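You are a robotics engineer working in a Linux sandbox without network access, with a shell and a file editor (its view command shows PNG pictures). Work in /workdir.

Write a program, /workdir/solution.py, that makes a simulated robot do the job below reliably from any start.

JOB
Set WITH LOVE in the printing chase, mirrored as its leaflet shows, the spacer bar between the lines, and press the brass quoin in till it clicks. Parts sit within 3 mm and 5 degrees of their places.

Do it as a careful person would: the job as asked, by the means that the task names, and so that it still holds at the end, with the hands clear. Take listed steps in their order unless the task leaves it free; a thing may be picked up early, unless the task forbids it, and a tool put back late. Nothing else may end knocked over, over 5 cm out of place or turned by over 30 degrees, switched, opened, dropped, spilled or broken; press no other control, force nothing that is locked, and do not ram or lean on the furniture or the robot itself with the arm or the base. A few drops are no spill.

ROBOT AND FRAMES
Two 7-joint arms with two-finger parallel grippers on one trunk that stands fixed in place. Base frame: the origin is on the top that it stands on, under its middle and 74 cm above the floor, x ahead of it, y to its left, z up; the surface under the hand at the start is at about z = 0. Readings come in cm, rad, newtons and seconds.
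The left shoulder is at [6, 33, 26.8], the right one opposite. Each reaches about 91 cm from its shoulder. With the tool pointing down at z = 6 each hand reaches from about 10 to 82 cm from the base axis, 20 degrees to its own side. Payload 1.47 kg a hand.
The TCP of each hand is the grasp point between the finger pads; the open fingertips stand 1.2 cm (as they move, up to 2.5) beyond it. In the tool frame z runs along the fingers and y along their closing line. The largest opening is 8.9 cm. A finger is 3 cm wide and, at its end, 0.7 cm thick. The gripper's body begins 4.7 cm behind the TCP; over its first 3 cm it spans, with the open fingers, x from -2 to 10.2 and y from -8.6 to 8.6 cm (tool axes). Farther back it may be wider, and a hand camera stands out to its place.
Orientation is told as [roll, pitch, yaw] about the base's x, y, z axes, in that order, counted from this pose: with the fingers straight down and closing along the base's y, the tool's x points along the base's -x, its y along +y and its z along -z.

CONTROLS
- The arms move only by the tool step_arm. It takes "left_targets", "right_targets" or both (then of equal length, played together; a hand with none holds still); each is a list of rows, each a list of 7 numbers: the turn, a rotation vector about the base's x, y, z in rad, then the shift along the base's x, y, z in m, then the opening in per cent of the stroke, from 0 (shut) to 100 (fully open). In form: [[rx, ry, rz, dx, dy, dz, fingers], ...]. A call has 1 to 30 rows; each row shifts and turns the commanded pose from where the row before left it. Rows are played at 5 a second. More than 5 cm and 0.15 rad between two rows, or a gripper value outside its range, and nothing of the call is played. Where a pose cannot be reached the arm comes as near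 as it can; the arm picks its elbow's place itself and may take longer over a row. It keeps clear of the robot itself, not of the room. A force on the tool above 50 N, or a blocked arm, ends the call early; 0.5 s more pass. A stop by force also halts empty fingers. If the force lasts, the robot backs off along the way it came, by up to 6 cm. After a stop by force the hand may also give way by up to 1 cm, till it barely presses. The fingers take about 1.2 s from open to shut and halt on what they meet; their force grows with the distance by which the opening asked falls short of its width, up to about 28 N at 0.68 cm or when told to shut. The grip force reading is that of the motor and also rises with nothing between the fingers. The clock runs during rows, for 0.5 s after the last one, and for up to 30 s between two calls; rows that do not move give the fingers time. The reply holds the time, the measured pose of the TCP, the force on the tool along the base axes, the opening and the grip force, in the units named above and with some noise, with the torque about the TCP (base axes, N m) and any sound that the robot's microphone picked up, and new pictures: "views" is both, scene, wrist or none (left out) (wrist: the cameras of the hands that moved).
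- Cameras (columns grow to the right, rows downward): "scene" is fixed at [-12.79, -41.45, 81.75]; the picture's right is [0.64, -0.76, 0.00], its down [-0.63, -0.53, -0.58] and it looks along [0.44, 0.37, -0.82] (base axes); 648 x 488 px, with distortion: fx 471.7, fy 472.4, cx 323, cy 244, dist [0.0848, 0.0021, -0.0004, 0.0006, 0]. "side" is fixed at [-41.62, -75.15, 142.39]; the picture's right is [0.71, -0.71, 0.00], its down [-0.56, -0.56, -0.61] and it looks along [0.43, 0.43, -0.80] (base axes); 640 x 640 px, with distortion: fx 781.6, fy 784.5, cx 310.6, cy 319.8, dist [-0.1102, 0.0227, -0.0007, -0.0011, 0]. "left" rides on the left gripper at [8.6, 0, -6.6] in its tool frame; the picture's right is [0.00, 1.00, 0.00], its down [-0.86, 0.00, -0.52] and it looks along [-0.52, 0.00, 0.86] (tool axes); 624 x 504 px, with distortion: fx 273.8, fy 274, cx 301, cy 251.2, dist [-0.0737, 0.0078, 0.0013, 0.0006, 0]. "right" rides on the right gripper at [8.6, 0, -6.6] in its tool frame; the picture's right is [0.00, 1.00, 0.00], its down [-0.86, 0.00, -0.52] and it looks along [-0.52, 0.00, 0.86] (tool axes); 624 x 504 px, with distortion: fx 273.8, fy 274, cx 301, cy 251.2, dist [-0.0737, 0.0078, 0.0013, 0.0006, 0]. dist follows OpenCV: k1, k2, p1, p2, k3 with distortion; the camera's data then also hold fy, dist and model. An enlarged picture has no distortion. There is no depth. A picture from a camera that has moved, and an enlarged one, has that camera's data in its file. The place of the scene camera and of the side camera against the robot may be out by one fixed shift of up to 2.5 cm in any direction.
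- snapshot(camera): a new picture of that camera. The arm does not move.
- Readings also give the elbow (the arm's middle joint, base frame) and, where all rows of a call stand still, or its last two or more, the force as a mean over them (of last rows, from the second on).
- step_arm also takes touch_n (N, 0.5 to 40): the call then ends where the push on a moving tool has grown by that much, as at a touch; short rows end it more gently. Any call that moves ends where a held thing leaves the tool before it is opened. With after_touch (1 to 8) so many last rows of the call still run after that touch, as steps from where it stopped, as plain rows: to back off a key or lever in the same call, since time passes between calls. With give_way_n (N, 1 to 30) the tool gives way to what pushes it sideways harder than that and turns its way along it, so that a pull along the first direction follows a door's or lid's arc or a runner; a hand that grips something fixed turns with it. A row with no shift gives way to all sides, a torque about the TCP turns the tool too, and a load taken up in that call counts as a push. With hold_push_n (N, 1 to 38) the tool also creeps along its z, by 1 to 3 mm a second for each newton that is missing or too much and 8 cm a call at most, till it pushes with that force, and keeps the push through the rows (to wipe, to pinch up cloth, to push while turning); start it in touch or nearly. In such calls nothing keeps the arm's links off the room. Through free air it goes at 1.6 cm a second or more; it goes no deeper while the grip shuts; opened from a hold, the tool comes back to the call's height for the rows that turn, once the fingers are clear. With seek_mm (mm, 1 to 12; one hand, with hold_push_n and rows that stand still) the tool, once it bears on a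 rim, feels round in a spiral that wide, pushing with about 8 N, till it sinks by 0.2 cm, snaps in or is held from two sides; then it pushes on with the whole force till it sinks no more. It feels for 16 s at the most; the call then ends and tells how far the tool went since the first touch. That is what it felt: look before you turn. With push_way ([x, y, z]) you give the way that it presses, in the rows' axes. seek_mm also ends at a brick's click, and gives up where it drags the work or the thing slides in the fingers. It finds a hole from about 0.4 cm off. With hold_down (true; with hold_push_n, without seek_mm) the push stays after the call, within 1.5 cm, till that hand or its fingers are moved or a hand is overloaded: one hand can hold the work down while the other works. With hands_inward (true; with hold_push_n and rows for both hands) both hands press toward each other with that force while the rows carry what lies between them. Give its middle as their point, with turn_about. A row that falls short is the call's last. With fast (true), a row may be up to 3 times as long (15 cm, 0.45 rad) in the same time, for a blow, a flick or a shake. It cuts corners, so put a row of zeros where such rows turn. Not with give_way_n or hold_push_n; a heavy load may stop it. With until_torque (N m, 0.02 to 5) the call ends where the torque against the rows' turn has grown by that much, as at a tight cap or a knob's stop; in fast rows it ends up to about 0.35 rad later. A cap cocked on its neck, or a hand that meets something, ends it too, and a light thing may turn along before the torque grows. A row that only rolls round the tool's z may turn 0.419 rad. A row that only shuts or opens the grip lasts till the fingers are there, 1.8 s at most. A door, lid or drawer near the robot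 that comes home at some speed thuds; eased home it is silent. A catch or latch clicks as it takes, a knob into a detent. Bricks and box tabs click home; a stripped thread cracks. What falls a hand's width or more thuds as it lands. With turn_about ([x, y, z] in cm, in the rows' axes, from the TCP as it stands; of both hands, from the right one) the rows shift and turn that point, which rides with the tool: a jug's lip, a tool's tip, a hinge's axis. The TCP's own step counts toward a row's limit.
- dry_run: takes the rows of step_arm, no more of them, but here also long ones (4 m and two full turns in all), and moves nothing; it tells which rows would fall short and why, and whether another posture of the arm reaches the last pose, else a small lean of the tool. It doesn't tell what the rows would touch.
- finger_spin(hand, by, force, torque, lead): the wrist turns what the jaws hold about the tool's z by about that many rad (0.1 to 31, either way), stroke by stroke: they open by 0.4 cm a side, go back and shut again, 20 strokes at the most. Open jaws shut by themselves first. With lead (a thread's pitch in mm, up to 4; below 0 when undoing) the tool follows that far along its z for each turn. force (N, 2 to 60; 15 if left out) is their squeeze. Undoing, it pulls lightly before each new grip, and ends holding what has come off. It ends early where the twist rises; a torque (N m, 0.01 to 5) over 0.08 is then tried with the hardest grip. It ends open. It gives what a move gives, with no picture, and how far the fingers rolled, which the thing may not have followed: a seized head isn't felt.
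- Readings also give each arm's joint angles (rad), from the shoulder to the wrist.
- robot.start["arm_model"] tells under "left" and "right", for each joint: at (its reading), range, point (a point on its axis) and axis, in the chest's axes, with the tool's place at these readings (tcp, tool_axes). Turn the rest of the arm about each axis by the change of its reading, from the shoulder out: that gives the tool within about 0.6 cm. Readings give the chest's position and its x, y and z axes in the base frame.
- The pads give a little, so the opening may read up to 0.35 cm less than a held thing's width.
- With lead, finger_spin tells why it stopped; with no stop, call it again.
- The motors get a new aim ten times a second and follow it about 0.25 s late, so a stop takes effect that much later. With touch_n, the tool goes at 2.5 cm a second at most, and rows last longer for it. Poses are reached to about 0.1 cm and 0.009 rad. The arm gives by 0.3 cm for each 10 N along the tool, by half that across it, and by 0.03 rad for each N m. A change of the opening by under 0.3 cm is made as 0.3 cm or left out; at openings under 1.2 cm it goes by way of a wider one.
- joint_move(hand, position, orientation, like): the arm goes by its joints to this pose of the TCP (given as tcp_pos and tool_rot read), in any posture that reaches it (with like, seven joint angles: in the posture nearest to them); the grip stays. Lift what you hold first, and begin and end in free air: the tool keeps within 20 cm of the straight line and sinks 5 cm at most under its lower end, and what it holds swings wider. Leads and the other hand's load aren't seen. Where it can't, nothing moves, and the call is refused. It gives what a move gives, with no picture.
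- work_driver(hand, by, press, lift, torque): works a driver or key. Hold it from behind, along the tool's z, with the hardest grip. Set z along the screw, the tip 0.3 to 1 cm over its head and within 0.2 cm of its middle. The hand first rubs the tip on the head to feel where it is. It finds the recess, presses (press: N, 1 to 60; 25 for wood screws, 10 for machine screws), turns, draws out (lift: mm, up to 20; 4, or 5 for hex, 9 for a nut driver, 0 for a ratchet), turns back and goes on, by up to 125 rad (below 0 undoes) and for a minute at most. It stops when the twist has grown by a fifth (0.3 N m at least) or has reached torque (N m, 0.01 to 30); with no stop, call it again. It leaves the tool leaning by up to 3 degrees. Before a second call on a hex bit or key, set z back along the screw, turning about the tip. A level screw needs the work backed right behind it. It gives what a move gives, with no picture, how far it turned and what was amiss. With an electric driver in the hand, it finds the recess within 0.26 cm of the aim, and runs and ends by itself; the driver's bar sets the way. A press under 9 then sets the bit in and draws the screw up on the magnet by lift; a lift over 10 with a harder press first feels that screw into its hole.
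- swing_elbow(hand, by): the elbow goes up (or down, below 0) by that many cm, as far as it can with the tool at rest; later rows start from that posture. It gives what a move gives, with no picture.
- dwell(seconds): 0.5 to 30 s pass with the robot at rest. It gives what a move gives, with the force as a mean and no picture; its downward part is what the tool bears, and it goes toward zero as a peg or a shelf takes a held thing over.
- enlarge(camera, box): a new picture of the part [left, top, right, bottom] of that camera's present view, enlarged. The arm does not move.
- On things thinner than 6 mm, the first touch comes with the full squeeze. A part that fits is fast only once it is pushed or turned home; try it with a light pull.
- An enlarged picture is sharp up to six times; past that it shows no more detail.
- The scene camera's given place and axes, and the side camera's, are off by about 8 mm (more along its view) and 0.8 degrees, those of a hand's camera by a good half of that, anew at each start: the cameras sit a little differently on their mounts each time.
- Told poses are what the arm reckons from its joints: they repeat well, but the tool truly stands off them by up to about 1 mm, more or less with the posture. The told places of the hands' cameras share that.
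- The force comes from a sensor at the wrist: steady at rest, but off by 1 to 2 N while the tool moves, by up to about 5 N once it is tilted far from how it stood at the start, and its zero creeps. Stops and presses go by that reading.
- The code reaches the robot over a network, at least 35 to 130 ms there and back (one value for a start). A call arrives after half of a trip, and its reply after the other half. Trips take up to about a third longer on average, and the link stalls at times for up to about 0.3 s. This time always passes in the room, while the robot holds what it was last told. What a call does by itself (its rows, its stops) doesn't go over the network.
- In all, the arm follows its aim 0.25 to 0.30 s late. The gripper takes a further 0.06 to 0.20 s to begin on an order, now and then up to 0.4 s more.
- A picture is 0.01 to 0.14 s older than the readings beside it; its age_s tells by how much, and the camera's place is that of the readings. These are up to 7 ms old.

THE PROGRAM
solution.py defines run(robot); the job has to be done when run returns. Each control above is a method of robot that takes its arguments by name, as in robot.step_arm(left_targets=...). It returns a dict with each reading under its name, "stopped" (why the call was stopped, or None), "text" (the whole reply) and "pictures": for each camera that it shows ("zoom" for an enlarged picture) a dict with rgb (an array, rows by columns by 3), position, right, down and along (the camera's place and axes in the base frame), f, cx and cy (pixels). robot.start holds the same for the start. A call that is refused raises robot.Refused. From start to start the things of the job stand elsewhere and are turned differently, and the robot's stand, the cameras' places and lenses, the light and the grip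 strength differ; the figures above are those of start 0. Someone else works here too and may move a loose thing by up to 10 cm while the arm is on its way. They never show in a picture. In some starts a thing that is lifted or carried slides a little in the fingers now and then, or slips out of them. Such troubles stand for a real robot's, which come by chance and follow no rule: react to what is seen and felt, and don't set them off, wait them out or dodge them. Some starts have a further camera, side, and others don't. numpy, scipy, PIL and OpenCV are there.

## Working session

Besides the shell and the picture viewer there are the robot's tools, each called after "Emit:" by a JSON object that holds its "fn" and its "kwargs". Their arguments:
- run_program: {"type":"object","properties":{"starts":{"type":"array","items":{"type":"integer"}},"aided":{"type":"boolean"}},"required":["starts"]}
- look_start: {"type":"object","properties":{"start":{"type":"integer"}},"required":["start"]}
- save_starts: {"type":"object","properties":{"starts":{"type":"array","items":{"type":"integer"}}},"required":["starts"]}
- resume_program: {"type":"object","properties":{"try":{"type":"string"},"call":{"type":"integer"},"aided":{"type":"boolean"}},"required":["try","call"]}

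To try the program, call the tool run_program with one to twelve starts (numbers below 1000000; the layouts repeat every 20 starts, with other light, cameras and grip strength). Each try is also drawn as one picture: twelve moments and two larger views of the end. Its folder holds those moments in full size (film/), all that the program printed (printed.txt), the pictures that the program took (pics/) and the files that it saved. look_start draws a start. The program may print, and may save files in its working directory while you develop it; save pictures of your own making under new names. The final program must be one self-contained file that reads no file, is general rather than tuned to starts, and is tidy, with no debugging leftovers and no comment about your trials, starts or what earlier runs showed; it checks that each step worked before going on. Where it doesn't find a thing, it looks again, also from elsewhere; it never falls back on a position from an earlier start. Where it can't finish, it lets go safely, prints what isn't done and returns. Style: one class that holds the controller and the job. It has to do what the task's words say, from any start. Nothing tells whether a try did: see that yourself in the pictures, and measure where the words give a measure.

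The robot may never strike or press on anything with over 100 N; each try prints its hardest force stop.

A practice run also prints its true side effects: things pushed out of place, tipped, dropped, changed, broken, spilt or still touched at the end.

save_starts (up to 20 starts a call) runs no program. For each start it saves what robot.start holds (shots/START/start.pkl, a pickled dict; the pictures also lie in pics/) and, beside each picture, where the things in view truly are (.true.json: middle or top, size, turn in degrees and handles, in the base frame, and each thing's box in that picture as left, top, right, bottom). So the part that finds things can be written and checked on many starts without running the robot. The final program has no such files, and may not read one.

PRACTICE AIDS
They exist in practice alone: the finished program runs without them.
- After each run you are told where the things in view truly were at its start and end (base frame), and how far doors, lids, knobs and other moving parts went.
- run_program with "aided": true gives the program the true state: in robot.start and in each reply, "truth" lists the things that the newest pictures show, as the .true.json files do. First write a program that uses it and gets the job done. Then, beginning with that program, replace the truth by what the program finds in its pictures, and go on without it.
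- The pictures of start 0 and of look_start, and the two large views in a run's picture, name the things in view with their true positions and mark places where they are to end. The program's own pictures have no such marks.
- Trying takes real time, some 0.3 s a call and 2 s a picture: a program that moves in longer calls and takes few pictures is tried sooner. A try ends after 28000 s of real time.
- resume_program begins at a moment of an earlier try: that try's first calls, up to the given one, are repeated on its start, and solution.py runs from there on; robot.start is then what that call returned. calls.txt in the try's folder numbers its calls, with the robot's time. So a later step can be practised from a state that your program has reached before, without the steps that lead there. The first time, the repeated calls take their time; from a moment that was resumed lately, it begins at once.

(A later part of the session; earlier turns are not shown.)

```bash
cd /workdir && cat src/d_grips.py && cat devlog.py && cat off.py && cat sv.py
```

```text
# ---------------------------------------------------------------- places and grips

LINES = ("WITH", "LOVE")
ORDER = [*LINES[0], "spacer", *LINES[1], "quoin"]
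HALF_TURN = frame(axes=turn(np.pi * Z))
REVERSIBLE = ("I", "H", "O", "spacer", "quoin")
TABLE = box(np.eye(4), (-8, -100, -2), (90, 100, 0))
BOARD_LEVEL = box(np.eye(4), (-50, -50, -2), (50, 50, BOARD_Z))
CARRY_Z = 8.6
ROOMY = 0.15
MOVE, TIP, RIGHT, SET = range(4)


def lay_out():
    """Each part's place in the chase. Mirrored lines run from the right wall to the left."""
    middles = {"spacer": (WELL[0] - 0.08 - SHAPES["spacer"].half[0], 0.05), "quoin": (-5.45, 0.0)}
    for line, y in zip(LINES, (2.46, -2.42)):
        edge = WELL[0]
        for name in line:
            middles[name] = (edge - 0.015 - SHAPES[name].half[0], y)
            edge = middles[name][0] - SHAPES[name].half[0]
    return {name: frame((x, y, BED_Z + SHAPES[name].half[2])) for name, (x, y) in middles.items()}


PLACES = lay_out()


def twins(name):
    """The turns that leave a part looking the same."""
    turns = [np.eye(4), HALF_TURN][:1 + (name in REVERSIBLE)]
    return turns + [frame(axes=RESTS[5]) @ each for each in turns if name == "spacer"]


def misplacement(name, pose):
    """How far (cm, rad) a pose in the chase's frame is off the part's place."""
    steps = [difference(pose @ twin, PLACES[name]) for twin in twins(name)]
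    step = min(steps, key=lambda step: np.linalg.norm(step[3:]))
    return np.linalg.norm(step[:3]), np.linalg.norm(step[3:])


def way_in(name):
    """The shifts from its place by which a part comes down.

    Parts come down clear of their neighbours and slide up to them. The second line and the quoin
    have a narrow slot: they lean on the taller side of it before they pass the lower one.
    The spacer stops short by the room for a finger and is pushed up afterward.
    """
    if name == "spacer":
        return [(-0.3, -1.55, 3.2), (-0.3, -1.55, 0.1), (0, -1.55, 0.1), (0, -1.55, 0)]
    if name == "quoin":
        return [(-0.3, 0, 3.2), (-0.3, 0, 1.35), (0.15, 0, 1.35), (0.04, 0, 1.0), (0.04, 0, 0)]
    if name in LINES[0]:
        return [(-0.4, -0.35, 3.2), (-0.4, -0.35, 0.1), (0, 0, 0.1), (0, 0, 0)]
    return [(-0.4, -0.3, 3.2), (-0.4, -0.3, 1.25), (-0.4, 0.05, 1.25), (-0.4, 0.02, 0.9), (-0.4, 0.02, 0.1),
            (0, 0, 0.1), (0, 0, 0)]


def grip_pose(half, closing, down, pitch, offset, depth):
    """The tool in a part's frame, with its fingertips depth beyond the part's middle."""
    axes = turn(pitch * closing) @ np.c_[np.cross(closing, down), closing, down]
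    return frame(axes @ (offset, 0, depth - fingertip(2 * np.abs(closing) @ half)), axes)


def grip_width(name, grip):
    return 2 * SHAPES[name].half[np.abs(grip[:3, 1]).argmax()]


def hold_quality(name, grip):
    """The area of a pad that lies on the part, less for a hold far off its middle."""
    flat = np.array(list(product(np.arange(-1.45, 1.5, 0.1), np.arange(-2.95, 0, 0.1) + fingertip(grip_width(name, grip)))))
    pad = np.c_[flat[:, 0], np.zeros(len(flat)), flat[:, 1]]
    points, shape = carry(grip, pad), SHAPES[name]
    touching = points[((points > shape.low) & (points < shape.high)).all(1)]
    return len(touching) * 0.01 / (1 + 0.5 * np.sum(touching.mean(0) ** 2)) if len(touching) else 0.0


def setting_grips(name):
    """Grips that keep the fingertips over the walls and the spacer, and off the neighbour to the right."""
    half = SHAPES[name].half
    tips = 1.75 if name == "spacer" else 2.85 if name in LINES[1] else 2.55
    most = half[0] - 1.75 if name not in (LINES[0][0], LINES[1][0]) else half[0] + 1.1
    asides = [x for x in (min(most, 0.0), -0.5, 0.5, -1.0, 1.0) if x <= most]
    if name == "spacer":
        asides = [0.0, -1.0, 1.0, -2.0, 2.0]
    return [grip_pose(half, sign * Y, -Z, 0.0, sign * -aside, PLACES[name][2, 3] - tips)
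            for sign, aside in product((1, -1), asides)]


def free_grips(part, pitches):
    """Grips from above, square on a part however it lies, or pitched about the closing line."""
    half, upward = SHAPES[part.name].half, np.abs(part.pose[2, :3]).argmax()
    down = -np.eye(3)[upward] * np.sign(part.pose[2, upward])
    offsets = (0, -1.2, 1.2, -2.4, 2.4) if part.name == "spacer" else (0, -0.55, 0.55, -0.8, 0.8, -1.2, 1.2)
    return [grip_pose(half, sign * np.eye(3)[axis], down, pitch, offset, depth)
            for axis in range(3) if axis != upward and half[axis] < 4.1
            for sign, pitch, offset, depth in product((1, -1), pitches, offsets, (0.4, 0.1, -0.15, -0.35))]


def backed(tool, by):
    """The tool drawn up as straight as it can go in the plane of its pads."""
    return shifted(tool, by * unit(Z - tool[2, 1] * tool[:3, 1]))


def room(tool, opening, obstacles):
    """The least gap round the fingers as they come down to this pose; the hand's bulk needs more."""
    tools = [backed(tool, by) for by in (0, 1.5, 5)]
    return min(clearance([each for at in tools for each in finger_boxes(at, opening)], obstacles),
               clearance([each for at in tools for each in hand_boxes(at, opening)], obstacles) - 0.1)


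def best_opening(tool, width, obstacles):
    """The opening that leaves most room both inside and outside the fingers, and that room."""
    best = (-np.inf, 0.0)
    for opening in np.minimum(width + np.array([1.6, 1.0, 0.6]), STROKE):
        if best[0] < (opening - width) / 2:
            best = max(best, (min(room(tool, opening, obstacles), (opening - width) / 2), opening))
    return best[::-1]


def release_height(tool, width, obstacles):
    """How far short of this pose the hand has to stop for the fingers to stay clear."""
    for height in np.arange(0, 1.2, 0.05):
        if min(room(shifted(tool, height * Z), min(width + extra, STROKE), obstacles) for extra in (0, 0.5)) > 0.04:
            return height
    return np.inf


def resting(name, grip, up, spot, yaw):
    """A held part's pose on the board with this axis of it upward, and the tool at this yaw."""
    axes = tool_axes(yaw, np.arctan2(up @ grip[:3, 0], -up @ grip[:3, 2])) @ grip[:3, :3].T
    return frame((*spot[:2], BOARD_Z + np.abs(up) @ SHAPES[name].half), axes)


def takings(part, obstacles, aims):
    """Ways to take a part, best first, each with its aim.

    SET goes to the chase. The others go to a free spot on the board: RIGHT turns the top up,
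    TIP lays an overturned part on its side and MOVE only gets it into the open.
    """
    name, upward = part.name, np.abs(part.pose[2, :3]).argmax()
    up = np.eye(3)[upward] * np.sign(part.pose[2, upward])
    choices = []
    if SET in aims and part.sure:
        choices += [(SET, twin @ grip, twin) for twin in twins(name) if (part.pose @ twin)[2, 2] > 0.8
                    for grip in setting_grips(name)]
    if RIGHT in aims and up[2] < 0.5 and name != "spacer":
        for grip in free_grips(part, (-0.42, 1.15)):
            new_up = np.cross(grip[:3, 1], up) * np.sign(up @ grip[:3, 0])
            if new_up[2] > up[2] + 0.5:
                choices.append((RIGHT if new_up[2] > 0.5 else TIP, grip, new_up))
    if MOVE in aims:
        choices += [(MOVE, grip, up) for grip in free_grips(part, (0, -0.3, 0.35, 0.7))]
    near, options = within(22, block(part), obstacles), []
    for aim, grip, setting in choices:
        width, quality = grip_width(name, grip), hold_quality(name, grip)
        if quality > 0.3:
            opening, gap = best_opening(part.pose @ grip, width, near)
            if aim != SET:
                gap = min(gap, room(resting(name, grip, setting, (0, 0), 0) @ grip, width, [BOARD_LEVEL]))
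            options.append(Record(aim=aim, grip=grip, setting=setting, opening=opening, gap=gap,
                                  merit=min(gap, 0.5) + 0.1 * min(quality, 2.0) + 0.1 * abs((part.pose @ grip)[2, 2])))
    return sorted(options, key=lambda option: (-min(option.gap, ROOMY), -option.aim, -option.merit))

# ---- development logging
import pickle as _pk, time as _tm, traceback as _tb, sys as _sys
np.set_printoptions(suppress=True,precision=2,linewidth=200)
_LOG=[]; _S=[None]; _D=[0]
def _p(*a): print('%6.1f'%_S[0].now['time_s'],' '*_D[0],*a)
def _ps(pose): return '%s yaw %.1f tilt %.1f'%(pose[:3,3],np.degrees(np.arctan2(pose[1,0],pose[0,0])),np.degrees(np.arccos(np.clip(abs(pose[2,2]),-1,1))))
def _f(x):
    if isinstance(x,Record):
        if hasattr(x,'aim'): return '<aim%d open %.1f gap %.2f grip %s>'%(x.aim,x.opening,x.gap,x.grip[:3,3])
        if hasattr(x,'name'): return '<%s%s %s>'%(x.name,'' if x.sure else '?',_ps(x.pose))
    if isinstance(x,np.ndarray) and x.shape==(4,4): return _ps(x)
    if isinstance(x,tuple): return '('+', '.join(map(_f,x))+')'
    if isinstance(x,list): return '[%d]'%len(x)
    if isinstance(x,float): return '%.2f'%x
    return str(x)
_look=Typesetter.look
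def _logged(self,hand,point=None,radius=None):
    v=_look(self,hand,point,radius)
    d={k:x for k,x in vars(v).items() if k not in('rgb','labels')}; d['by']=[_sys._getframe(1).f_code.co_name]; d['point']=point; d['t']=self.now['time_s']; d['hand']=hand
    d['jpg']=cv2.imencode('.jpg',v.rgb,[cv2.IMWRITE_JPEG_QUALITY,95,cv2.IMWRITE_JPEG_SAMPLING_FACTOR,cv2.IMWRITE_JPEG_SAMPLING_FACTOR_444])[1]
    d['parts']=[(p.name,p.pose.copy(),p.sure) for p in self.parts]; d['chase']=self.chase; d['board']=self.board; d['leaflet']=self.leaflet; d['white']=self.white.get(hand)
    d['held']=self.held and dict(vars(self.held))
    _LOG.append(d); v.n=len(_LOG)-1
    return v
Typesetter.look=_logged
def _wrap(name,after=None,quiet=False):
    fn=getattr(Typesetter,name)
    def w(self,*a,**k):
        if not quiet: _p(name,*map(_f,a))
        _D[0]+=not quiet
        try: r=fn(self,*a,**k)
        finally: _D[0]-=not quiet
        if after: after(self,r,*a,**k)
        return r
    setattr(Typesetter,name,w)
def _aftermove(s,r,hand,*goals,**k):
    t=s.now['text']
    if not r or 'touch_n' in k or 'sound' in t.lower() or 'heard' in t.lower():
        _p('move',r,s.now['stopped'],'miss',difference(s.tool(hand),goals[-1])*[1,1,1,57,57,57],'F',s.now[hand+'_ft_force'],'open',s.now[hand+'_opening'],[l for l in t.split('\n') if 'sound' in l.lower() or 'heard' in l.lower()] or '')
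def _afterheld(s,r,hand):
    _p('held #%d'%(len(_LOG)-1),r,s.held and (getattr(s.held,'seen',None),difference(s.held.grip,_LOG[-1]['held']['grip'])*[1,1,1,57,57,57]),'open',s.now[hand+'_opening'])
def _afterre(s,r,hand,part):
    if not any(p is part for p in s.parts): _p('recheck #%d LOST'%(len(_LOG)-1),_f(part))
    elif s.in_chase(part.pose[:3,3]) and part.name in PLACES: _p('recheck #%d'%(len(_LOG)-1),part.name,'off',min((difference(inverse(s.chase)@part.pose@t,PLACES[part.name]) for t in twins(part.name)),key=lambda d:np.linalg.norm(d[3:]))*[1,1,1,57,57,57])
for _n in ('advance','inspect','survey','set_in','set_aside','push_spacer','press_quoin','park','let_go','calibrate'):
    if hasattr(Typesetter,_n): _wrap(_n,(lambda s,r,*a,**k:_p('->',r)) if _n=='set_in' else None)
_wrap('move',_aftermove,True); _wrap('see_held',_afterheld,True); _wrap('recheck',_afterre,True)
_wrap('plan',lambda s,r,p:_p('plan',_f(p),_f(r)),True)
_wrap('note',lambda s,r,p:_p('note #%d'%(len(_LOG)-1),_f(p),'share %.2f'%p.share),True)
_wrap('travel',lambda s,r,h,g:r or _p('travel failed',h,_f(g)),True)
_wrap('recheck_chase',lambda s,r,*a:_p('chase #%d'%(len(_LOG)-1),r,_f(s.chase)),True)
_run=run
_init=Typesetter.__init__
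def _i(self,robot): _init(self,robot); _S[0]=self
Typesetter.__init__=_i
def run(robot):
    t0=_tm.process_time()
    try: _run(robot)
    except Exception: print(_tb.format_exc())
    _pk.dump((_LOG,None),open('log.pkl','wb'))
    print('cpu %.0f views %d'%(_tm.process_time()-t0,len(_LOG))); print(' '*3000)
import glob,pickle,json,show,os
src=''.join(open(f).read() for f in sorted(glob.glob('/workdir/src/*.py')))
exec(compile(src,'main','exec'))
np.set_printoptions(suppress=True,precision=3,linewidth=170)
def mkview(p,mount=np.eye(4),opening=8.88):
    told=frame(p['position'],Rotation.from_matrix(np.array([p['right'],p['down'],p['along']]).T).as_matrix())
    tool=told@inverse(frame(CAMERA_PLACE,CAMERA_AXES))
    return Record(rgb=p['rgb'],told=told,pose=told@mount,f=p['f'],centre=np.array([p['cx'],p['cy']]),fingers=finger_boxes(tool,opening),tool=tool)
def load(run):
    L,tr=pickle.load(open(f'/workdir/runs/{run}/log.pkl','rb'))
    out=[]
    for n,d in enumerate(L):
        d=dict(d); d['rgb']=cv2.imdecode(d.pop('jpg'),1); d['n']=n; out.append(Record(**d))
    return out,tr
RUNS=[os.path.basename(os.path.dirname(f)) for f in sorted(glob.glob('/workdir/runs/00[67]*/log.pkl'))]
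def draw(v,name,pose,im=None,c=(0,255,0)):
    im=v.rgb.copy() if im is None else im
    pts,_,_,k=part_edges(SHAPES[name],carry(inverse(pose),v.pose[:3,3]))
    for p in project(v,carry(pose,pts)): cv2.circle(im,tuple(np.int32(np.round(p))),1,c,-1)
    return im
def state(v):
    """a Typesetter as it stood when this view was taken"""
    s=Typesetter.__new__(Typesetter); s.parts=[Record(name=n,pose=p,sure=u) for n,p,u in v.parts]
    s.chase,s.board,s.leaflet=v.chase,v.board,v.leaflet; s.doubts=[]; s.last_seen={}; s.held=v.held and Record(**v.held)
    if v.white is not None: v.labels=materials(v.rgb,v.white)
    return s
def shown(L,n):
    """view n with what was believed just after it"""
    v=L[n]; w=L[min(n+1,len(L)-1)]; im=v.rgb.copy()
    for name,p,u in w.parts: draw(v,name,p,im)
    if w.held and v.held: draw(v,w.held['name'],v.tool@inverse(w.held['grip']),im,(0,255,255))
    if v.by[0]=='recheck_chase':
        for p in project(v,carry(w.chase,chase_edges(carry(inverse(w.chase),v.pose[:3,3]))[0])): cv2.circle(im,tuple(np.int32(np.round(p))),1,(255,0,0),-1)
    return im
import sys
exec(open('/workdir/off.py').read())
L,_=load(sys.argv[1]); N=[int(x) for x in sys.argv[2].split(',')]
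sc=float(sys.argv[3]) if len(sys.argv)>3 else 1
show.sheet([shown(L,n) for n in N],'/workdir/v/s.png',min(len(N),int(3/sc)),sc,['%d %s'%(n,L[n].by[0]) for n in N])
```

```bash
cd /workdir && sed -n 1,330p src/e_robot.py
```

```text
class Typesetter:
    """The controller and the job."""

    def __init__(self, robot):
        self.robot = robot
        self.now = robot.start
        self.aim = {hand: self.tool(hand) for hand in SIDE}
        self.jaws = {hand: STROKE for hand in SIDE}
        self.mount = {hand: np.eye(4) for hand in SIDE}
        self.shoulder = {hand: np.add(robot.start["arm_model"][hand]["point"][0], robot.start["chest position"])
                         for hand in SIDE}
        self.white = {}
        self.chase = self.board = self.leaflet = None
        self.parts, self.doubts, self.last_seen = [], [], {}
        self.active = self.held = None
        self.locked = False

    # ------------------------------------------------------------ moving

    def tool(self, hand):
        axes = Rotation.from_euler("xyz", self.now[f"{hand}_tool_rot"]).as_matrix()
        return frame(self.now[f"{hand}_tcp_pos"], axes @ FINGERS_DOWN)

    def bearing(self, hand, pose):
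        way = pose[:3, 3] - self.shoulder[hand]
        return np.arctan2(way[1], way[0])

    def wrist_angle(self, hand, pose):
        """About what the last joint reads at this pose with the elbow up."""
        return SIDE[hand] * (yaw_and_lean(pose)[0] - self.bearing(hand, pose)) % (2 * np.pi) - np.pi

    def path(self, hand, goals, pace, swing=0.14):
        """Poses at most pace and swing apart, turning the way round that the wrist allows."""
        poses, wrist = [self.aim[hand]], self.now[f"{hand}_joint angles"][6]
        for goal in goals:
            start = poses[-1]
            (yaw, lean), (end_yaw, end_lean) = yaw_and_lean(start), yaw_and_lean(goal)
            spin, sweep = ((angle + np.pi) % (2 * np.pi) - np.pi for angle in (
                end_yaw - yaw, self.bearing(hand, goal) - self.bearing(hand, start)))
            wrist += SIDE[hand] * (spin - sweep)
            if abs(wrist) > np.pi and abs(spin) + abs(sweep) > 0.3:
                spin -= SIDE[hand] * np.sign(wrist) * 2 * np.pi
                wrist -= np.sign(wrist) * 2 * np.pi
            way = goal[:3, 3] - start[:3, 3]
            count = int(max(np.linalg.norm(way) / pace, (abs(spin) + np.linalg.norm(end_lean - lean)) / swing)) + 1
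            poses += [frame(start[:3, 3] + share * way, turn(lean + share * (end_lean - lean)) @ tool_axes(yaw + share * spin))
                      for share in np.arange(1, count + 1) / count]
        return poses

    def rows(self, hand, poses):
        steps = [difference(after, before) for before, after in zip(poses, poses[1:])]
        return [[*step[3:].tolist(), *(step[:3] / 100).tolist(), 100 * self.jaws[hand] / STROKE] for step in steps]

    def reaches(self, hand, goals):
        """Whether the arm can follow these goals from where it stands."""
        rows = self.rows(hand, self.path(hand, goals, 100.0, 1.2))
        try:
            return "fall short" not in self.robot.dry_run(**{f"{hand}_targets": rows})["text"]
        except self.robot.Refused:
            return False

    def move(self, hand, *goals, pace=4.0, **options):
        """Goes through the goals; False if the arm was stopped or fell short."""
        poses = self.path(hand, goals, pace)
        poses += poses[-1:] * (1 if options else 2)
        for first in range(0, len(poses) - 1, 30):
            piece = poses[first:first + 31]
            self.now = self.robot.step_arm(**{f"{hand}_targets": self.rows(hand, piece)}, **options)
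            miss = difference(piece[-1], self.tool(hand))
            if self.now["stopped"] or np.linalg.norm(miss[:3]) > 1.0 or np.linalg.norm(miss[3:]) > 0.06:
                self.aim[hand] = self.tool(hand)
                return False
            self.aim[hand] = piece[-1]
        return True

    def set_jaws(self, hand, opening):
        self.jaws[hand] = float(np.clip(opening, 0, STROKE))
        self.now = self.robot.step_arm(**{f"{hand}_targets": self.rows(hand, [self.aim[hand]] * 4)})
        return self.now[f"{hand}_opening"]

    def lift(self, hand, height):
        return self.move(hand, shifted(self.aim[hand], max(0.0, height - self.aim[hand][2, 3]) * Z))

    def route(self, start, goal):
        """Goals that lead over the parts; the hand turns over the board, away from leaflet and trunk."""
        ends = [shifted(pose, max(0.0, CARRY_Z - pose[2, 3]) * Z) for pose in (start, goal)]
        step = difference(*ends)
        if np.linalg.norm(step[:3]) < 7 and np.linalg.norm(step[3:]) < 0.3:
            return [*ends, goal]
        depths = [carry(inverse(self.board), pose[:3, 3])[1] for pose in ends]
        inward = [shifted(pose, (np.clip(depth, -3, 4) - depth) * self.board[:3, 1]) for pose, depth in zip(ends, depths)]
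        return [ends[0], *inward, ends[1], goal]

    def travel(self, hand, goal):
        self.use(hand)
        goals = self.route(self.aim[hand], goal)
        return self.reaches(hand, goals) and self.move(hand, *goals)

    def park(self, hand):
        """Takes a hand out to its own side and sets its elbow upright."""
        side = SIDE[hand]
        goal = frame((34, side * 55, 25), tool_axes(side * 2.8))
        self.lift(hand, 12)
        at = self.aim[hand]
        inward = frame((np.clip(at[0, 3], 24, 34), *at[1:3, 3]), at[:3, :3])
        self.jaws[hand] = STROKE
        self.move(hand, inward, shifted(inward, max(0.0, 25 - at[2, 3]) * Z), goal)
        if np.abs(self.now[f"{hand}_joint angles"])[[2, 4]].max() > 0.3 or not np.allclose(self.aim[hand], goal):
            like = [-side * self.bearing(hand, goal), -0.3, 0, 2.3, 0, 1.2, self.wrist_angle(hand, goal)]
            try:
                self.now = self.robot.joint_move(hand=hand, position=goal[:3, 3].tolist(),
                                                 orientation=[0, 0, side * 2.8], like=[float(q) for q in like])
                self.aim[hand] = self.tool(hand)
            except self.robot.Refused:
                print(f"The {hand} arm keeps its posture.")
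        if self.active == hand:
            self.active = None

    def use(self, hand):
        """Only one hand is over the board at a time."""
        if self.active not in (None, hand):
            self.park(self.active)
        self.active = hand

    # ------------------------------------------------------------ looking

    def look(self, hand, point=None, radius=None):
        """A sharp picture from a hand's camera: of all it sees, or of a ball round a point."""
        lens = self.robot.start["pictures"][hand]
        size = np.array(lens["rgb"].shape[1::-1])
        low, high = np.zeros(2), size
        if point is not None:
            local = carry(inverse(self.tool(hand) @ frame(CAMERA_PLACE, CAMERA_AXES) @ self.mount[hand]), point)
            flat = local[:2] / max(local[2], 1.0)
            bend = np.polyval([lens["dist"][1], lens["dist"][0], 1], flat @ flat) if "dist" in lens else 1.0
            half = size / size[1] * lens["f"] * radius / max(local[2], 1.0) * np.sqrt(1 + flat @ flat)
            half = np.clip(half, size / 12, size / 2)
            middle = np.clip(flat * bend * lens["f"] + (lens["cx"], lens["cy"]), half, size - half)
            low, high = middle - half, middle + half
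        shot = self.robot.enlarge(camera=hand, box=[int(round(edge)) for edge in (*low, *high)])["pictures"]["zoom"]
        told = frame(shot["position"], Rotation.from_matrix(np.c_[shot["right"], shot["down"], shot["along"]]).as_matrix())
        tool, opening = self.tool(hand), self.now[f"{hand}_opening"]
        return Record(rgb=shot["rgb"], f=shot["f"], centre=np.array([shot["cx"], shot["cy"]]), told=told,
                      pose=told @ self.mount[hand], tool=tool,
                      labels=materials(shot["rgb"], self.white[hand]) if hand in self.white else None,
                      fingers=finger_boxes(tool, opening + 0.1) + hand_boxes(tool, opening)[:1])

    def vantage(self, point, yaw, distance, slant):
        """The tool's pose whose camera sees a point, slant off the vertical, clear of the fingers."""
        axes = tool_axes(yaw, 0.36 - slant)
        return frame(point - axes @ (CAMERA_PLACE + distance * np.array([-0.35, 0, 0.937])), axes)

    def locate_chase(self):
        for hand, x, y in (("left", 28, 5), ("left", 28, 25), ("right", 28, -15)):
            self.use(hand)
            self.move(hand, self.vantage(np.array([x, y, 0]), SIDE[hand] * np.pi / 2, 37, 0.05))
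            rough, _ = spot_chase(self.look(hand), np.array([x, y]), 18, np.radians(np.arange(-180, 180, 5)))
            yaws = np.arctan2(rough[1, 0], rough[0, 0]) + np.radians(np.arange(-4, 5, 2))
            self.chase = find_chase(self.look(hand, rough[:3, 3] + RIM_Z * Z, 12), rough[:3, 3], 2, yaws)
            if self.chase is not None:
                return
        raise RuntimeError("the chase was not found")

    def calibrate(self, hand):
        """Finds how the hand's camera sits, by looking at the chase from all round."""
        self.use(hand)
        middle, heading = self.chase[:3, 3] * (1, 1, 0), np.arctan2(self.chase[1, 0], self.chase[0, 0])
        sights = []
        for height in (15, 19):
            for yaw, aside in ((1.6, -5), (1.6, 5), (0.4, 0), (1.6, 0), (2.9, 0), (4.2, 0)):
                self.move(hand, frame(middle + (aside, 0, height), tool_axes(SIDE[hand] * yaw, 0.1)))
                view = self.look(hand, middle + RIM_Z * Z, 10)
                seen = find_chase(view, middle, 2, [heading])
                if seen is not None:
                    sights.append((view.told, inverse(view.pose) @ seen))
            if len(sights) >= 5:
                self.mount[hand], chase, misfit = solve_mount(sights)
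                if misfit < 1.5:
                    self.shift_chase(chase)
                    self.board = chase
                    self.move(hand, frame(middle + 19 * Z, tool_axes(SIDE[hand] * 1.6, 0.1)))
                    self.white[hand] = board_colour(self.look(hand), chase)
                    return
        raise RuntimeError(f"the {hand} camera could not be calibrated")

    def locate_leaflet(self, hand):
        heading = np.arctan2(self.board[1, 1], self.board[0, 1])
        views = []
        for aside in (-9, 7, -2, -16, 12):
            goal = frame(carry(self.board, (aside * SIDE[hand], -2, 21)), tool_axes(heading + SIDE[hand] * 0.15, -0.25))
            if self.travel(hand, goal):
                view = self.look(hand, carry(self.board, (0, 26, 8)), 24)
                for other in views:
                    self.leaflet = find_leaflet(other, view)
                    if self.leaflet is not None:
                        return
                views.append(view)
        print("The leaflet was not made out; keeping clear of the table behind the board.")
        self.leaflet = box(self.board @ frame((0, 18, 0), turn(np.pi / 3 * X)), (-35, 0, -0.4), (35, LEAFLET[1], 0))

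    def shift_chase(self, chase):
        """Takes a new pose of the chase, and the parts in it along."""
        for part in self.parts:
            if self.in_chase(part.pose[:3, 3]):
                part.pose = chase @ inverse(self.chase) @ part.pose
        self.chase = chase

    def in_chase(self, point):
        return (np.abs(carry(inverse(self.chase), point)[:2]) < WELL).all()

    def recheck_chase(self, hand, held=()):
        """Sees the chase anew from where the hand is; False if it isn't there."""
        view = self.look(hand, self.chase[:3, 3] + RIM_Z * Z, 10)
        hiders = [block(part, 0.1) for part in self.parts] + list(held)
        chase, share = fit_chase(view, self.chase, np.repeat([0.2, 0.01], 3), hiders)
        if share > 0.6:
            self.shift_chase(chase)
        return share > 0.6

    # ------------------------------------------------------------ knowing the parts

    def obstacles(self, but=None):
        board = box(self.board, (*BOARD_MIDDLE - BOARD, -1), (*BOARD_MIDDLE + BOARD, BOARD_Z))
        return [TABLE, board, self.leaflet, *chase_boxes(self.chase), *(block(part) for part in self.parts if part is not but)]

    def sight(self, view, solid, but=None):
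        """A picture with the pixels in which nothing known hides this box."""
        return view, open_view(view, in_front(view.pose[:3, 3], solid, view.fingers + self.obstacles(but)[1:]))

    def unexplained(self, view):
        """The pixels with the colour of a part that nothing known accounts for."""
        sheet, half = self.leaflet
        known = [block(part, 0.2) for part in self.parts] + [box(sheet, 2.5 * Y - half, half)]
        for (left, right, near, far), z in ((NAME_PLATE, RIM_Z), (BRASS_STRIP, BED_Z)):
            known.append(box(self.chase, (left - 0.25, near - 0.25, z), (right + 0.25, far + 0.25, z + 0.1)))
        return (view.labels > 0) & (open_view(view, known + view.fingers) > 0)

    def forget(self, part):
        self.parts = [other for other in self.parts if other is not part]
        self.last_seen[part.name] = part.pose[:3, 3]

    def note(self, part):
        """A part that is seen replaces what was known of it and of its place."""
        for other in self.parts:
            if part.sure and other.sure and other.name == part.name or clearance([block(part)], [block(other)]) < -0.6:
                self.forget(other)
        self.parts.append(part)

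    def recheck(self, hand, part):
        """Brings a part's pose up to date, or forgets it if it isn't there."""
        view = self.look(hand, part.pose[:3, 3], np.linalg.norm(block(part)[1]) + 1.2)
        sights = [self.sight(view, block(part), part)]
        fit = fit_part(sights, part.name, part.pose)
        if fit.found and (fit.share > 0.6 or fit.sure):
            part.pose, part.sure = fit.pose, part.sure or fit.sure and fit.share > 0.8
        elif fit.share > 0.5:
            self.forget(part)

    def examine(self, hand, point, radius):
        """Works out which parts make up a coloured patch: glyphs first, then plain blocks."""
        view = self.look(hand, point, radius + 1.5)
        for colours, names, least in (((INK,), LETTERS, 0.7), ((BROWN,), ["spacer"], 4), ((WOOD, BRASS), LETTERS + ["quoin"], 3)):
            for pixel, place, _ in patches(view, self.unexplained(view) & np.isin(view.labels, colours), least):
                if np.linalg.norm(place - point) < radius + 1:
                    sights = [self.sight(view, (frame(place), np.full(3, 0.5)))]
                    ground = BED_Z if self.in_chase(place) else BOARD_Z / 2
                    part = best_fit(sights, [guess for name in names
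                                             for guess in guesses(*sights[0], name, pixel, INK in colours, ground)])
                    if part.found and not part.sure:
                        part = best_fit(sights, look_alikes(sights, part))
                    if part.found and part.share > 0.75:
                        self.note(part)

    def scan(self, hand, middle, radius):
        """Brings all that lies within radius of a point up to date, from where the hand is."""
        def near(point):
            return np.linalg.norm((point - middle)[:2]) < radius and point[0] > -3

        for part in [part for part in self.parts if near(part.pose[:3, 3])]:
            self.recheck(hand, part)
        view = self.look(hand)
        for _, point, size in patches(view, self.unexplained(view), 2.5):
            if near(point) and size < 12:
                self.examine(hand, point, size)
        self.doubts += [point for _, point, size in patches(view, self.unexplained(view), 2.5) if near(point) and size < 12]

    def hands_for(self, point):
        return sorted(SIDE, key=lambda hand: -SIDE[hand] * (point[1] + 2 * SIDE.get(self.active, 0)))

    def survey(self, point, distance, radius, swing=0.0):
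        """Looks straight down on a point, or from as near to that as a hand gets."""
        middle = self.board[:3, 3] + (point - self.board[:3, 3]) @ self.board[:3, 0] * self.board[:3, 0]
        hands = [hand for hand in self.hands_for(point) if hand in self.white]
        for hand, share, extra in product(hands, (0, 0.5, 1), (0, 0.8)):
            goal = self.vantage(point + share * (middle - point), SIDE[hand] * (np.pi / 2 + swing + extra), distance, 0.05)
            self.jaws[hand] = STROKE
            if room(goal, STROKE, self.obstacles()) > 2 and self.travel(hand, goal):
                return self.scan(hand, point, radius)

    def inspect(self, part):
        """Looks at a block from its sides, to learn what it is and where it has its top."""
        middle, sights = part.pose[:3, 3], []
        hand = self.hands_for(middle)[0]
        ways = [sign * axis for axis in part.pose[:3, :3].T for sign in (1, -1) if abs(axis[2]) < 0.7]
        for way in sorted(ways, key=lambda way: -abs(way @ part.pose[:3, 2]) - 0.1 * way @ part.pose[:3, 2]):
            goal = self.vantage(middle, np.arctan2(-way[1], -way[0]), 21, 0.7)
            if room(goal, STROKE, self.obstacles()) > 2 and self.travel(hand, goal):
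                sights.append(self.sight(self.look(hand, middle, np.linalg.norm(block(part)[1]) + 1.2), block(part), part))
                fit = best_fit(sights, look_alikes(sights, part))
                if fit.sure:
                    break
        if sights:
            self.forget(part)
            if fit.found:
                self.note(fit)

    def named(self, name):
        return next((part for part in self.parts if part.name == name and part.sure), None)

    def blanks(self, name):
        """The blocks that may turn out to be this part, the likeliest first."""
        kin = LETTERS if name in LETTERS else [name]
        return sorted((part for part in self.parts if not part.sure and part.name in kin), key=lambda part: part.name != name)

    def find(self, name):
        """The part, or a block that may be it; looks ever farther afield for it."""
        def looks():
            if name in self.last_seen:
```

```bash
cd /workdir && sed -n 331,620p src/e_robot.py
```

```text
                yield self.last_seen[name], 26, 16
            while self.doubts:
                point = self.doubts.pop()
                if clearance([(frame(point), np.zeros(3))], [block(part) for part in self.parts]) > 0.5:
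                    yield point, 24, 6, 0.7
                    break
            for swing, depth in ((0.0, 0), (0.9, -12), (-0.5, 8)):
                for aside in (0, -20, -40, 20, 40):
                    yield carry(self.board, (aside, depth, 0)), 35, 28, swing

        for look in looks():
            if self.named(name) or self.blanks(name):
                break
            self.survey(*look)
        if not self.named(name) and not self.blanks(name):
            raise RuntimeError(f"the {name} was not found")
        for part in self.blanks(name):
            if not self.named(name):
                self.inspect(part)
        return self.named(name) or next(iter(self.blanks(name)), None)

    # ------------------------------------------------------------ planning

    def free_spots(self, hand, part):
        """Spots on the hand's side of the board, the roomiest first."""
        spots = [carry(self.board, (-SIDE[hand] * x, y, 2)) for x in range(14, 29, 2) for y in range(-5, 9, 2)]
        gaps = separation([(frame(spot), np.zeros(3)) for spot in spots], self.obstacles(part)[2:])[0].min(1)
        return [spots[k] for k in np.argsort(-gaps, kind="stable")[:24:3]]

    def destinations(self, hand, part, option):
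        """Where the part may go with this grip: to its place, or to a spot from which the job goes on."""
        if option.aim == SET:
            yield self.chase @ PLACES[part.name] @ inverse(option.setting)
            return
        obstacles = self.obstacles(part)
        for spot, yaw in product(self.free_spots(hand, part), (1.57, 2.35, 3.14, 0.8, 3.9, 4.7)):
            pose = resting(part.name, option.grip, option.setting, spot, SIDE[hand] * yaw)
            moved = Record(name=part.name, pose=pose, sure=True)
            if min(room(pose @ option.grip, option.opening, obstacles[2:]), clearance([block(moved)], obstacles[2:])) > 1.0:
                if any(onward.gap >= ROOMY and abs(self.wrist_angle(hand, pose @ onward.grip)) < 2.4
                       for onward in takings(moved, obstacles, (SET, RIGHT))):
                    yield pose

    def plan(self, part):
        """The hand, the grip and the destination for a part's next move."""
        obstacles = self.obstacles(part)
        for aims, least in (((SET, RIGHT), ROOMY), ((MOVE,), ROOMY), ((SET, RIGHT, MOVE), -0.8)):
            options = [option for option in takings(part, obstacles, aims) if option.gap >= least]
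            for hand in self.hands_for(part.pose[:3, 3]) if options else ():
                self.use(hand)
                tried = set()
                if aims[0] == SET and least > 0:
                    options.sort(key=lambda option: -option.merit - option.aim + 0.15 * self.strain(hand, part, option))
                for option in options:
                    tool, kind = part.pose @ option.grip, (option.aim, *np.round(option.grip[:3, :3], 1).flat, *np.ravel(option.setting))
                    if kind in tried:
                        continue
                    tried.add(kind)
                    fetch = [*self.route(self.aim[hand], backed(tool, 6)), tool]
                    if not self.reaches(hand, fetch):
                        continue
                    for target in islice(self.destinations(hand, part, option), 3):
                        end = target @ option.grip
                        if self.reaches(hand, [*fetch, *self.route(tool, end)]):
                            return hand, option, target
        raise RuntimeError(f"no hand can take the {part.name}")

    def strain(self, hand, part, option):
        """How near to the end of its travel the wrist comes with this grip."""
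        poses = [part.pose] + [self.chase @ inverse(option.setting)] if option.aim == SET else [part.pose]
        return sum(max(0.0, abs(self.wrist_angle(hand, pose @ option.grip)) - 1.8) for pose in poses)

    # ------------------------------------------------------------ picking and putting

    def pick(self, part):
        """Takes a part; gives the hand, the option and the destination, or None if it didn't come."""
        for _ in range(3):
            hand, option, target = self.plan(part)
            planned = part.pose
            self.jaws[hand] = option.opening
            if not self.travel(hand, backed(planned @ option.grip, 6)):
                self.park(hand)
                continue
            self.scan(hand, planned[:3, 3], 8)
            if not any(other is part for other in self.parts):
                return None
            tool, step = part.pose @ option.grip, difference(part.pose, planned)
            if (np.linalg.norm(step[:3]) < 1.0 and np.linalg.norm(step[3:]) < 0.15
                    and room(tool, option.opening, self.obstacles(part)) > min(option.gap, ROOMY) - 0.12):
                break
        else:
            return None
        self.move(hand, backed(tool, 3))
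        down = self.move(hand, tool, pace=0.5, touch_n=6) or np.linalg.norm(difference(tool, self.tool(hand))[:3]) < 0.2
        width = grip_width(part.name, option.grip)
        if down and self.set_jaws(hand, width - 1.0) > width - 0.6:
            self.forget(part)
            self.held = Record(name=part.name, sure=part.sure, grip=option.grip, width=width)
            self.move(hand, backed(tool, 2.5), pace=1.0)
            self.lift(hand, CARRY_Z)
            if self.see_held(hand):
                return hand, option, target
        else:
            self.set_jaws(hand, option.opening)
            self.move(hand, backed(self.aim[hand], 6), pace=2.0)
            self.scan(hand, planned[:3, 3], 12)
        return None

    def see_held(self, hand):
        """Measures how the part sits in the fingers; False if it has left them."""
        held, shape = self.held, SHAPES[self.held.name]
        expected = self.tool(hand) @ inverse(held.grip)
        self.last_seen[held.name] = expected[:3, 3] * (1, 1, 0)
        if self.now[f"{hand}_opening"] < held.width - 0.7:
            self.held = None
            return False
        view = self.look(hand, expected[:3, 3], np.linalg.norm(shape.half) + 1.2)
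        sights = [self.sight(view, (expected, shape.half))]
        axes = np.kron(np.eye(2), view.tool[:3, :3])
        spread = axes @ np.diag(1 / np.square([0.5, 0.15, 0.5, 0.02, 0.3, 0.02])) @ axes.T
        slid = np.array([nudged(expected, axes @ (x, 0, z, 0, tip, 0)) for x, z, tip in product(
            np.arange(-1.2, 1.3, 0.3), np.arange(-0.6, 1.0, 0.3), np.arange(-0.6, 0.7, 0.2))])
        rays, seen = patch(*sights[0], expected[:3, 3], np.linalg.norm(shape.half) + 1.0, 0.15)
        likeliest = slid[gain(appearance(shape, slid, view.pose[:3, 3], rays), as_shown(shape, seen)).argmax()]
        fit = max((fit_part(sights, held.name, pose, spread) for pose in (expected, likeliest)), key=lambda fit: fit.score)
        held.seen = fit.found
        if fit.found:
            held.grip = inverse(fit.pose) @ view.tool
        return True

    def lower(self, hand, goals):
        """Goes gently from goal to goal, giving way to what it touches; False if blocked on the way down."""
        slack = np.zeros(3)
        for before, goal in zip(goals, goals[1:]):
            if not self.move(hand, shifted(goal, slack), pace=0.4, touch_n=6):
                way = unit(goal[:3, 3] - before[:3, 3])
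                short = (goal[:3, 3] + slack - self.tool(hand)[:3, 3]) @ way
                if way[2] < -0.7 and self.tool(hand)[2, 3] > goals[-1][2, 3] + 0.3:
                    return False
                slack -= (short + 0.03) * way
        return True

    def let_go(self, hand):
        """Opens just enough to free the part, rises, and looks at how it lies."""
        held, self.held = self.held, None
        part = Record(name=held.name, sure=held.sure, pose=self.tool(hand) @ inverse(held.grip))
        self.set_jaws(hand, held.width + 0.55)
        self.move(hand, backed(self.aim[hand], 2.5), pace=1.0)
        self.jaws[hand] = STROKE
        self.move(hand, backed(self.aim[hand], 5))
        self.parts.append(part)
        if self.in_chase(part.pose[:3, 3]):
            self.recheck_chase(hand)
        self.scan(hand, part.pose[:3, 3], 4)

    def set_in(self, hand, twin):
        """Brings the held part to its place in the chase; False if it is still in the hand."""
        held = self.held

        def goals():
            return [self.chase @ shifted(PLACES[held.name], shift) @ inverse(twin) @ held.grip for shift in way_in(held.name)]

        for _ in range(3):
            arrived = self.travel(hand, goals()[0])
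            if not self.see_held(hand):
                return True
            if not arrived:
                continue
            if not held.seen or not self.recheck_chase(hand, [(self.tool(hand) @ inverse(held.grip), SHAPES[held.name].half + 0.1)]):
                return False
            way = goals()
            height = release_height(way[-1], held.width, self.obstacles())
            if height > (0.45 if self.fumbles < 2 else 1.1):
                self.fumbles += 1
                return False
            way = [shifted(goal, max(0.0, way[-1][2, 3] + height - goal[2, 3]) * Z) for goal in way]
            if self.move(hand, way[0]) and self.lower(hand, way) and self.now[f"{hand}_opening"] > held.width - 0.7:
                self.let_go(hand)
                return True
            self.lift(hand, way[0][2, 3])
        return False

    def set_aside(self, hand, target=None):
        """Puts the held part down on the board, at the target or at any free spot."""
        held = self.held
        if target is None:
            up = max((sign * axis for axis in np.eye(3) for sign in (1, -1)), key=lambda up: -up @ held.grip[:3, 2])
            poses = [resting(held.name, held.grip, up, spot, SIDE[hand] * yaw)
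                     for spot, yaw in product(self.free_spots(hand, None), (1.57, 3.14, 0.8))]
            target = max(poses, key=lambda pose: min(1.5, room(pose @ held.grip, held.width + 1, self.obstacles()[2:]),
                                                     clearance([(pose, SHAPES[held.name].half)], self.obstacles()[2:])))
        arrived = self.travel(hand, shifted(target @ held.grip, 4 * Z))
        if self.see_held(hand):
            end = target @ held.grip if arrived else shifted(self.aim[hand], -CARRY_Z * Z)
            self.lower(hand, [self.aim[hand], shifted(end, 1.5 * Z), shifted(end, -0.1 * Z)])
            self.let_go(hand)

    # ------------------------------------------------------------ the job

    def is_set(self, name):
        part = self.named(name)
        if part is None:
            return False
        pose = inverse(self.chase) @ part.pose
        if name == "quoin" and not self.locked:
            pose = shifted(pose, -np.clip(pose[2, 3] - PLACES[name][2, 3], 0, 0.8) * Z)
        away, askew = misplacement(name, pose)
        return away < 0.22 and askew < 0.06

    def push_spacer(self, hand):
        """Slides the spacer up to the first line with the shut fingers."""
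        pose = inverse(self.chase) @ self.named("spacer").pose
        near = (corners((pose, SHAPES["spacer"].half))[:, 1].min() - WELL[1]) / 2
        tool = self.chase @ frame((PLACES["spacer"][0, 3], near, 2.0 + fingertip(0)), tool_axes(np.pi * (hand == "left")))
        self.jaws[hand] = 0.0
        if self.travel(hand, shifted(tool, 3 * Z)) and self.move(hand, tool, pace=0.4, touch_n=5):
            end = PLACES["spacer"][1, 3] - SHAPES["spacer"].half[1] - 0.7 + 0.15
            self.move(hand, shifted(tool, (end - near) * self.chase[:3, 1]), pace=0.2, touch_n=5)
            self.move(hand, shifted(self.aim[hand], -0.3 * self.chase[:3, 1]))
        self.lift(hand, CARRY_Z)
        self.jaws[hand] = STROKE
        self.lift(hand, 12)
        self.recheck_chase(hand)
        self.scan(hand, self.chase[:3, 3], 7)

    def press_quoin(self):
        """Presses on the quoin's top with the shut fingers, harder each time, till it clicks."""
        top = self.named("quoin").pose[2, 3] + SHAPES["quoin"].half[2]
        hand = "left"
        tool = self.chase @ frame((PLACES["quoin"][0, 3] - 1.0, 0, 0), tool_axes(np.pi))
        tool[2, 3] = top + fingertip(0)
        self.jaws[hand] = 0.0
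        if self.travel(hand, shifted(tool, 1.5 * Z)):
            self.move(hand, shifted(tool, -0.5 * Z), pace=0.3, touch_n=4)
            for force in (15, 25, 35):
                if self.heard_click():
                    break
                self.now = self.robot.step_arm(**{f"{hand}_targets": self.rows(hand, [self.aim[hand]] * 11)}, hold_push_n=force)
                self.aim[hand] = self.tool(hand)
            self.locked = self.heard_click()
        self.lift(hand, CARRY_Z)

    def heard_click(self):
        return "click" in self.now["text"]

    def advance(self, name):
        """Makes one move toward getting a part into its place."""
        part = self.find(name)
        taken = part and self.pick(part)
        if taken:
            hand, option, target = taken
            if option.aim != SET:
                self.set_aside(hand, target)
            elif not self.set_in(hand, option.setting):
                self.set_aside(hand)
            elif name == "spacer" and self.named(name) and self.in_chase(self.named(name).pose[:3, 3]):
                self.push_spacer(hand)

    def prepare(self):
        self.park("right")
        self.park("left")
        self.locate_chase()
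        self.calibrate("left")
        self.locate_leaflet("left")
        for aside in (-4, -30):
            self.survey(carry(self.board, (aside, -2, 0)), 35, 24)
        self.calibrate("right")
        for aside in (10, 30):
            self.survey(carry(self.board, (aside, -2, 0)), 35, 24)

    def work(self):
        self.prepare()
        for name in ORDER:
            self.fumbles = 0
            for _ in range(8):
                if self.is_set(name):
                    break
                self.advance(name)
            else:
                raise RuntimeError(f"the {name} could not be set")
        self.press_quoin()
        self.park("left")


def run(robot):
    Typesetter(robot).work()
```

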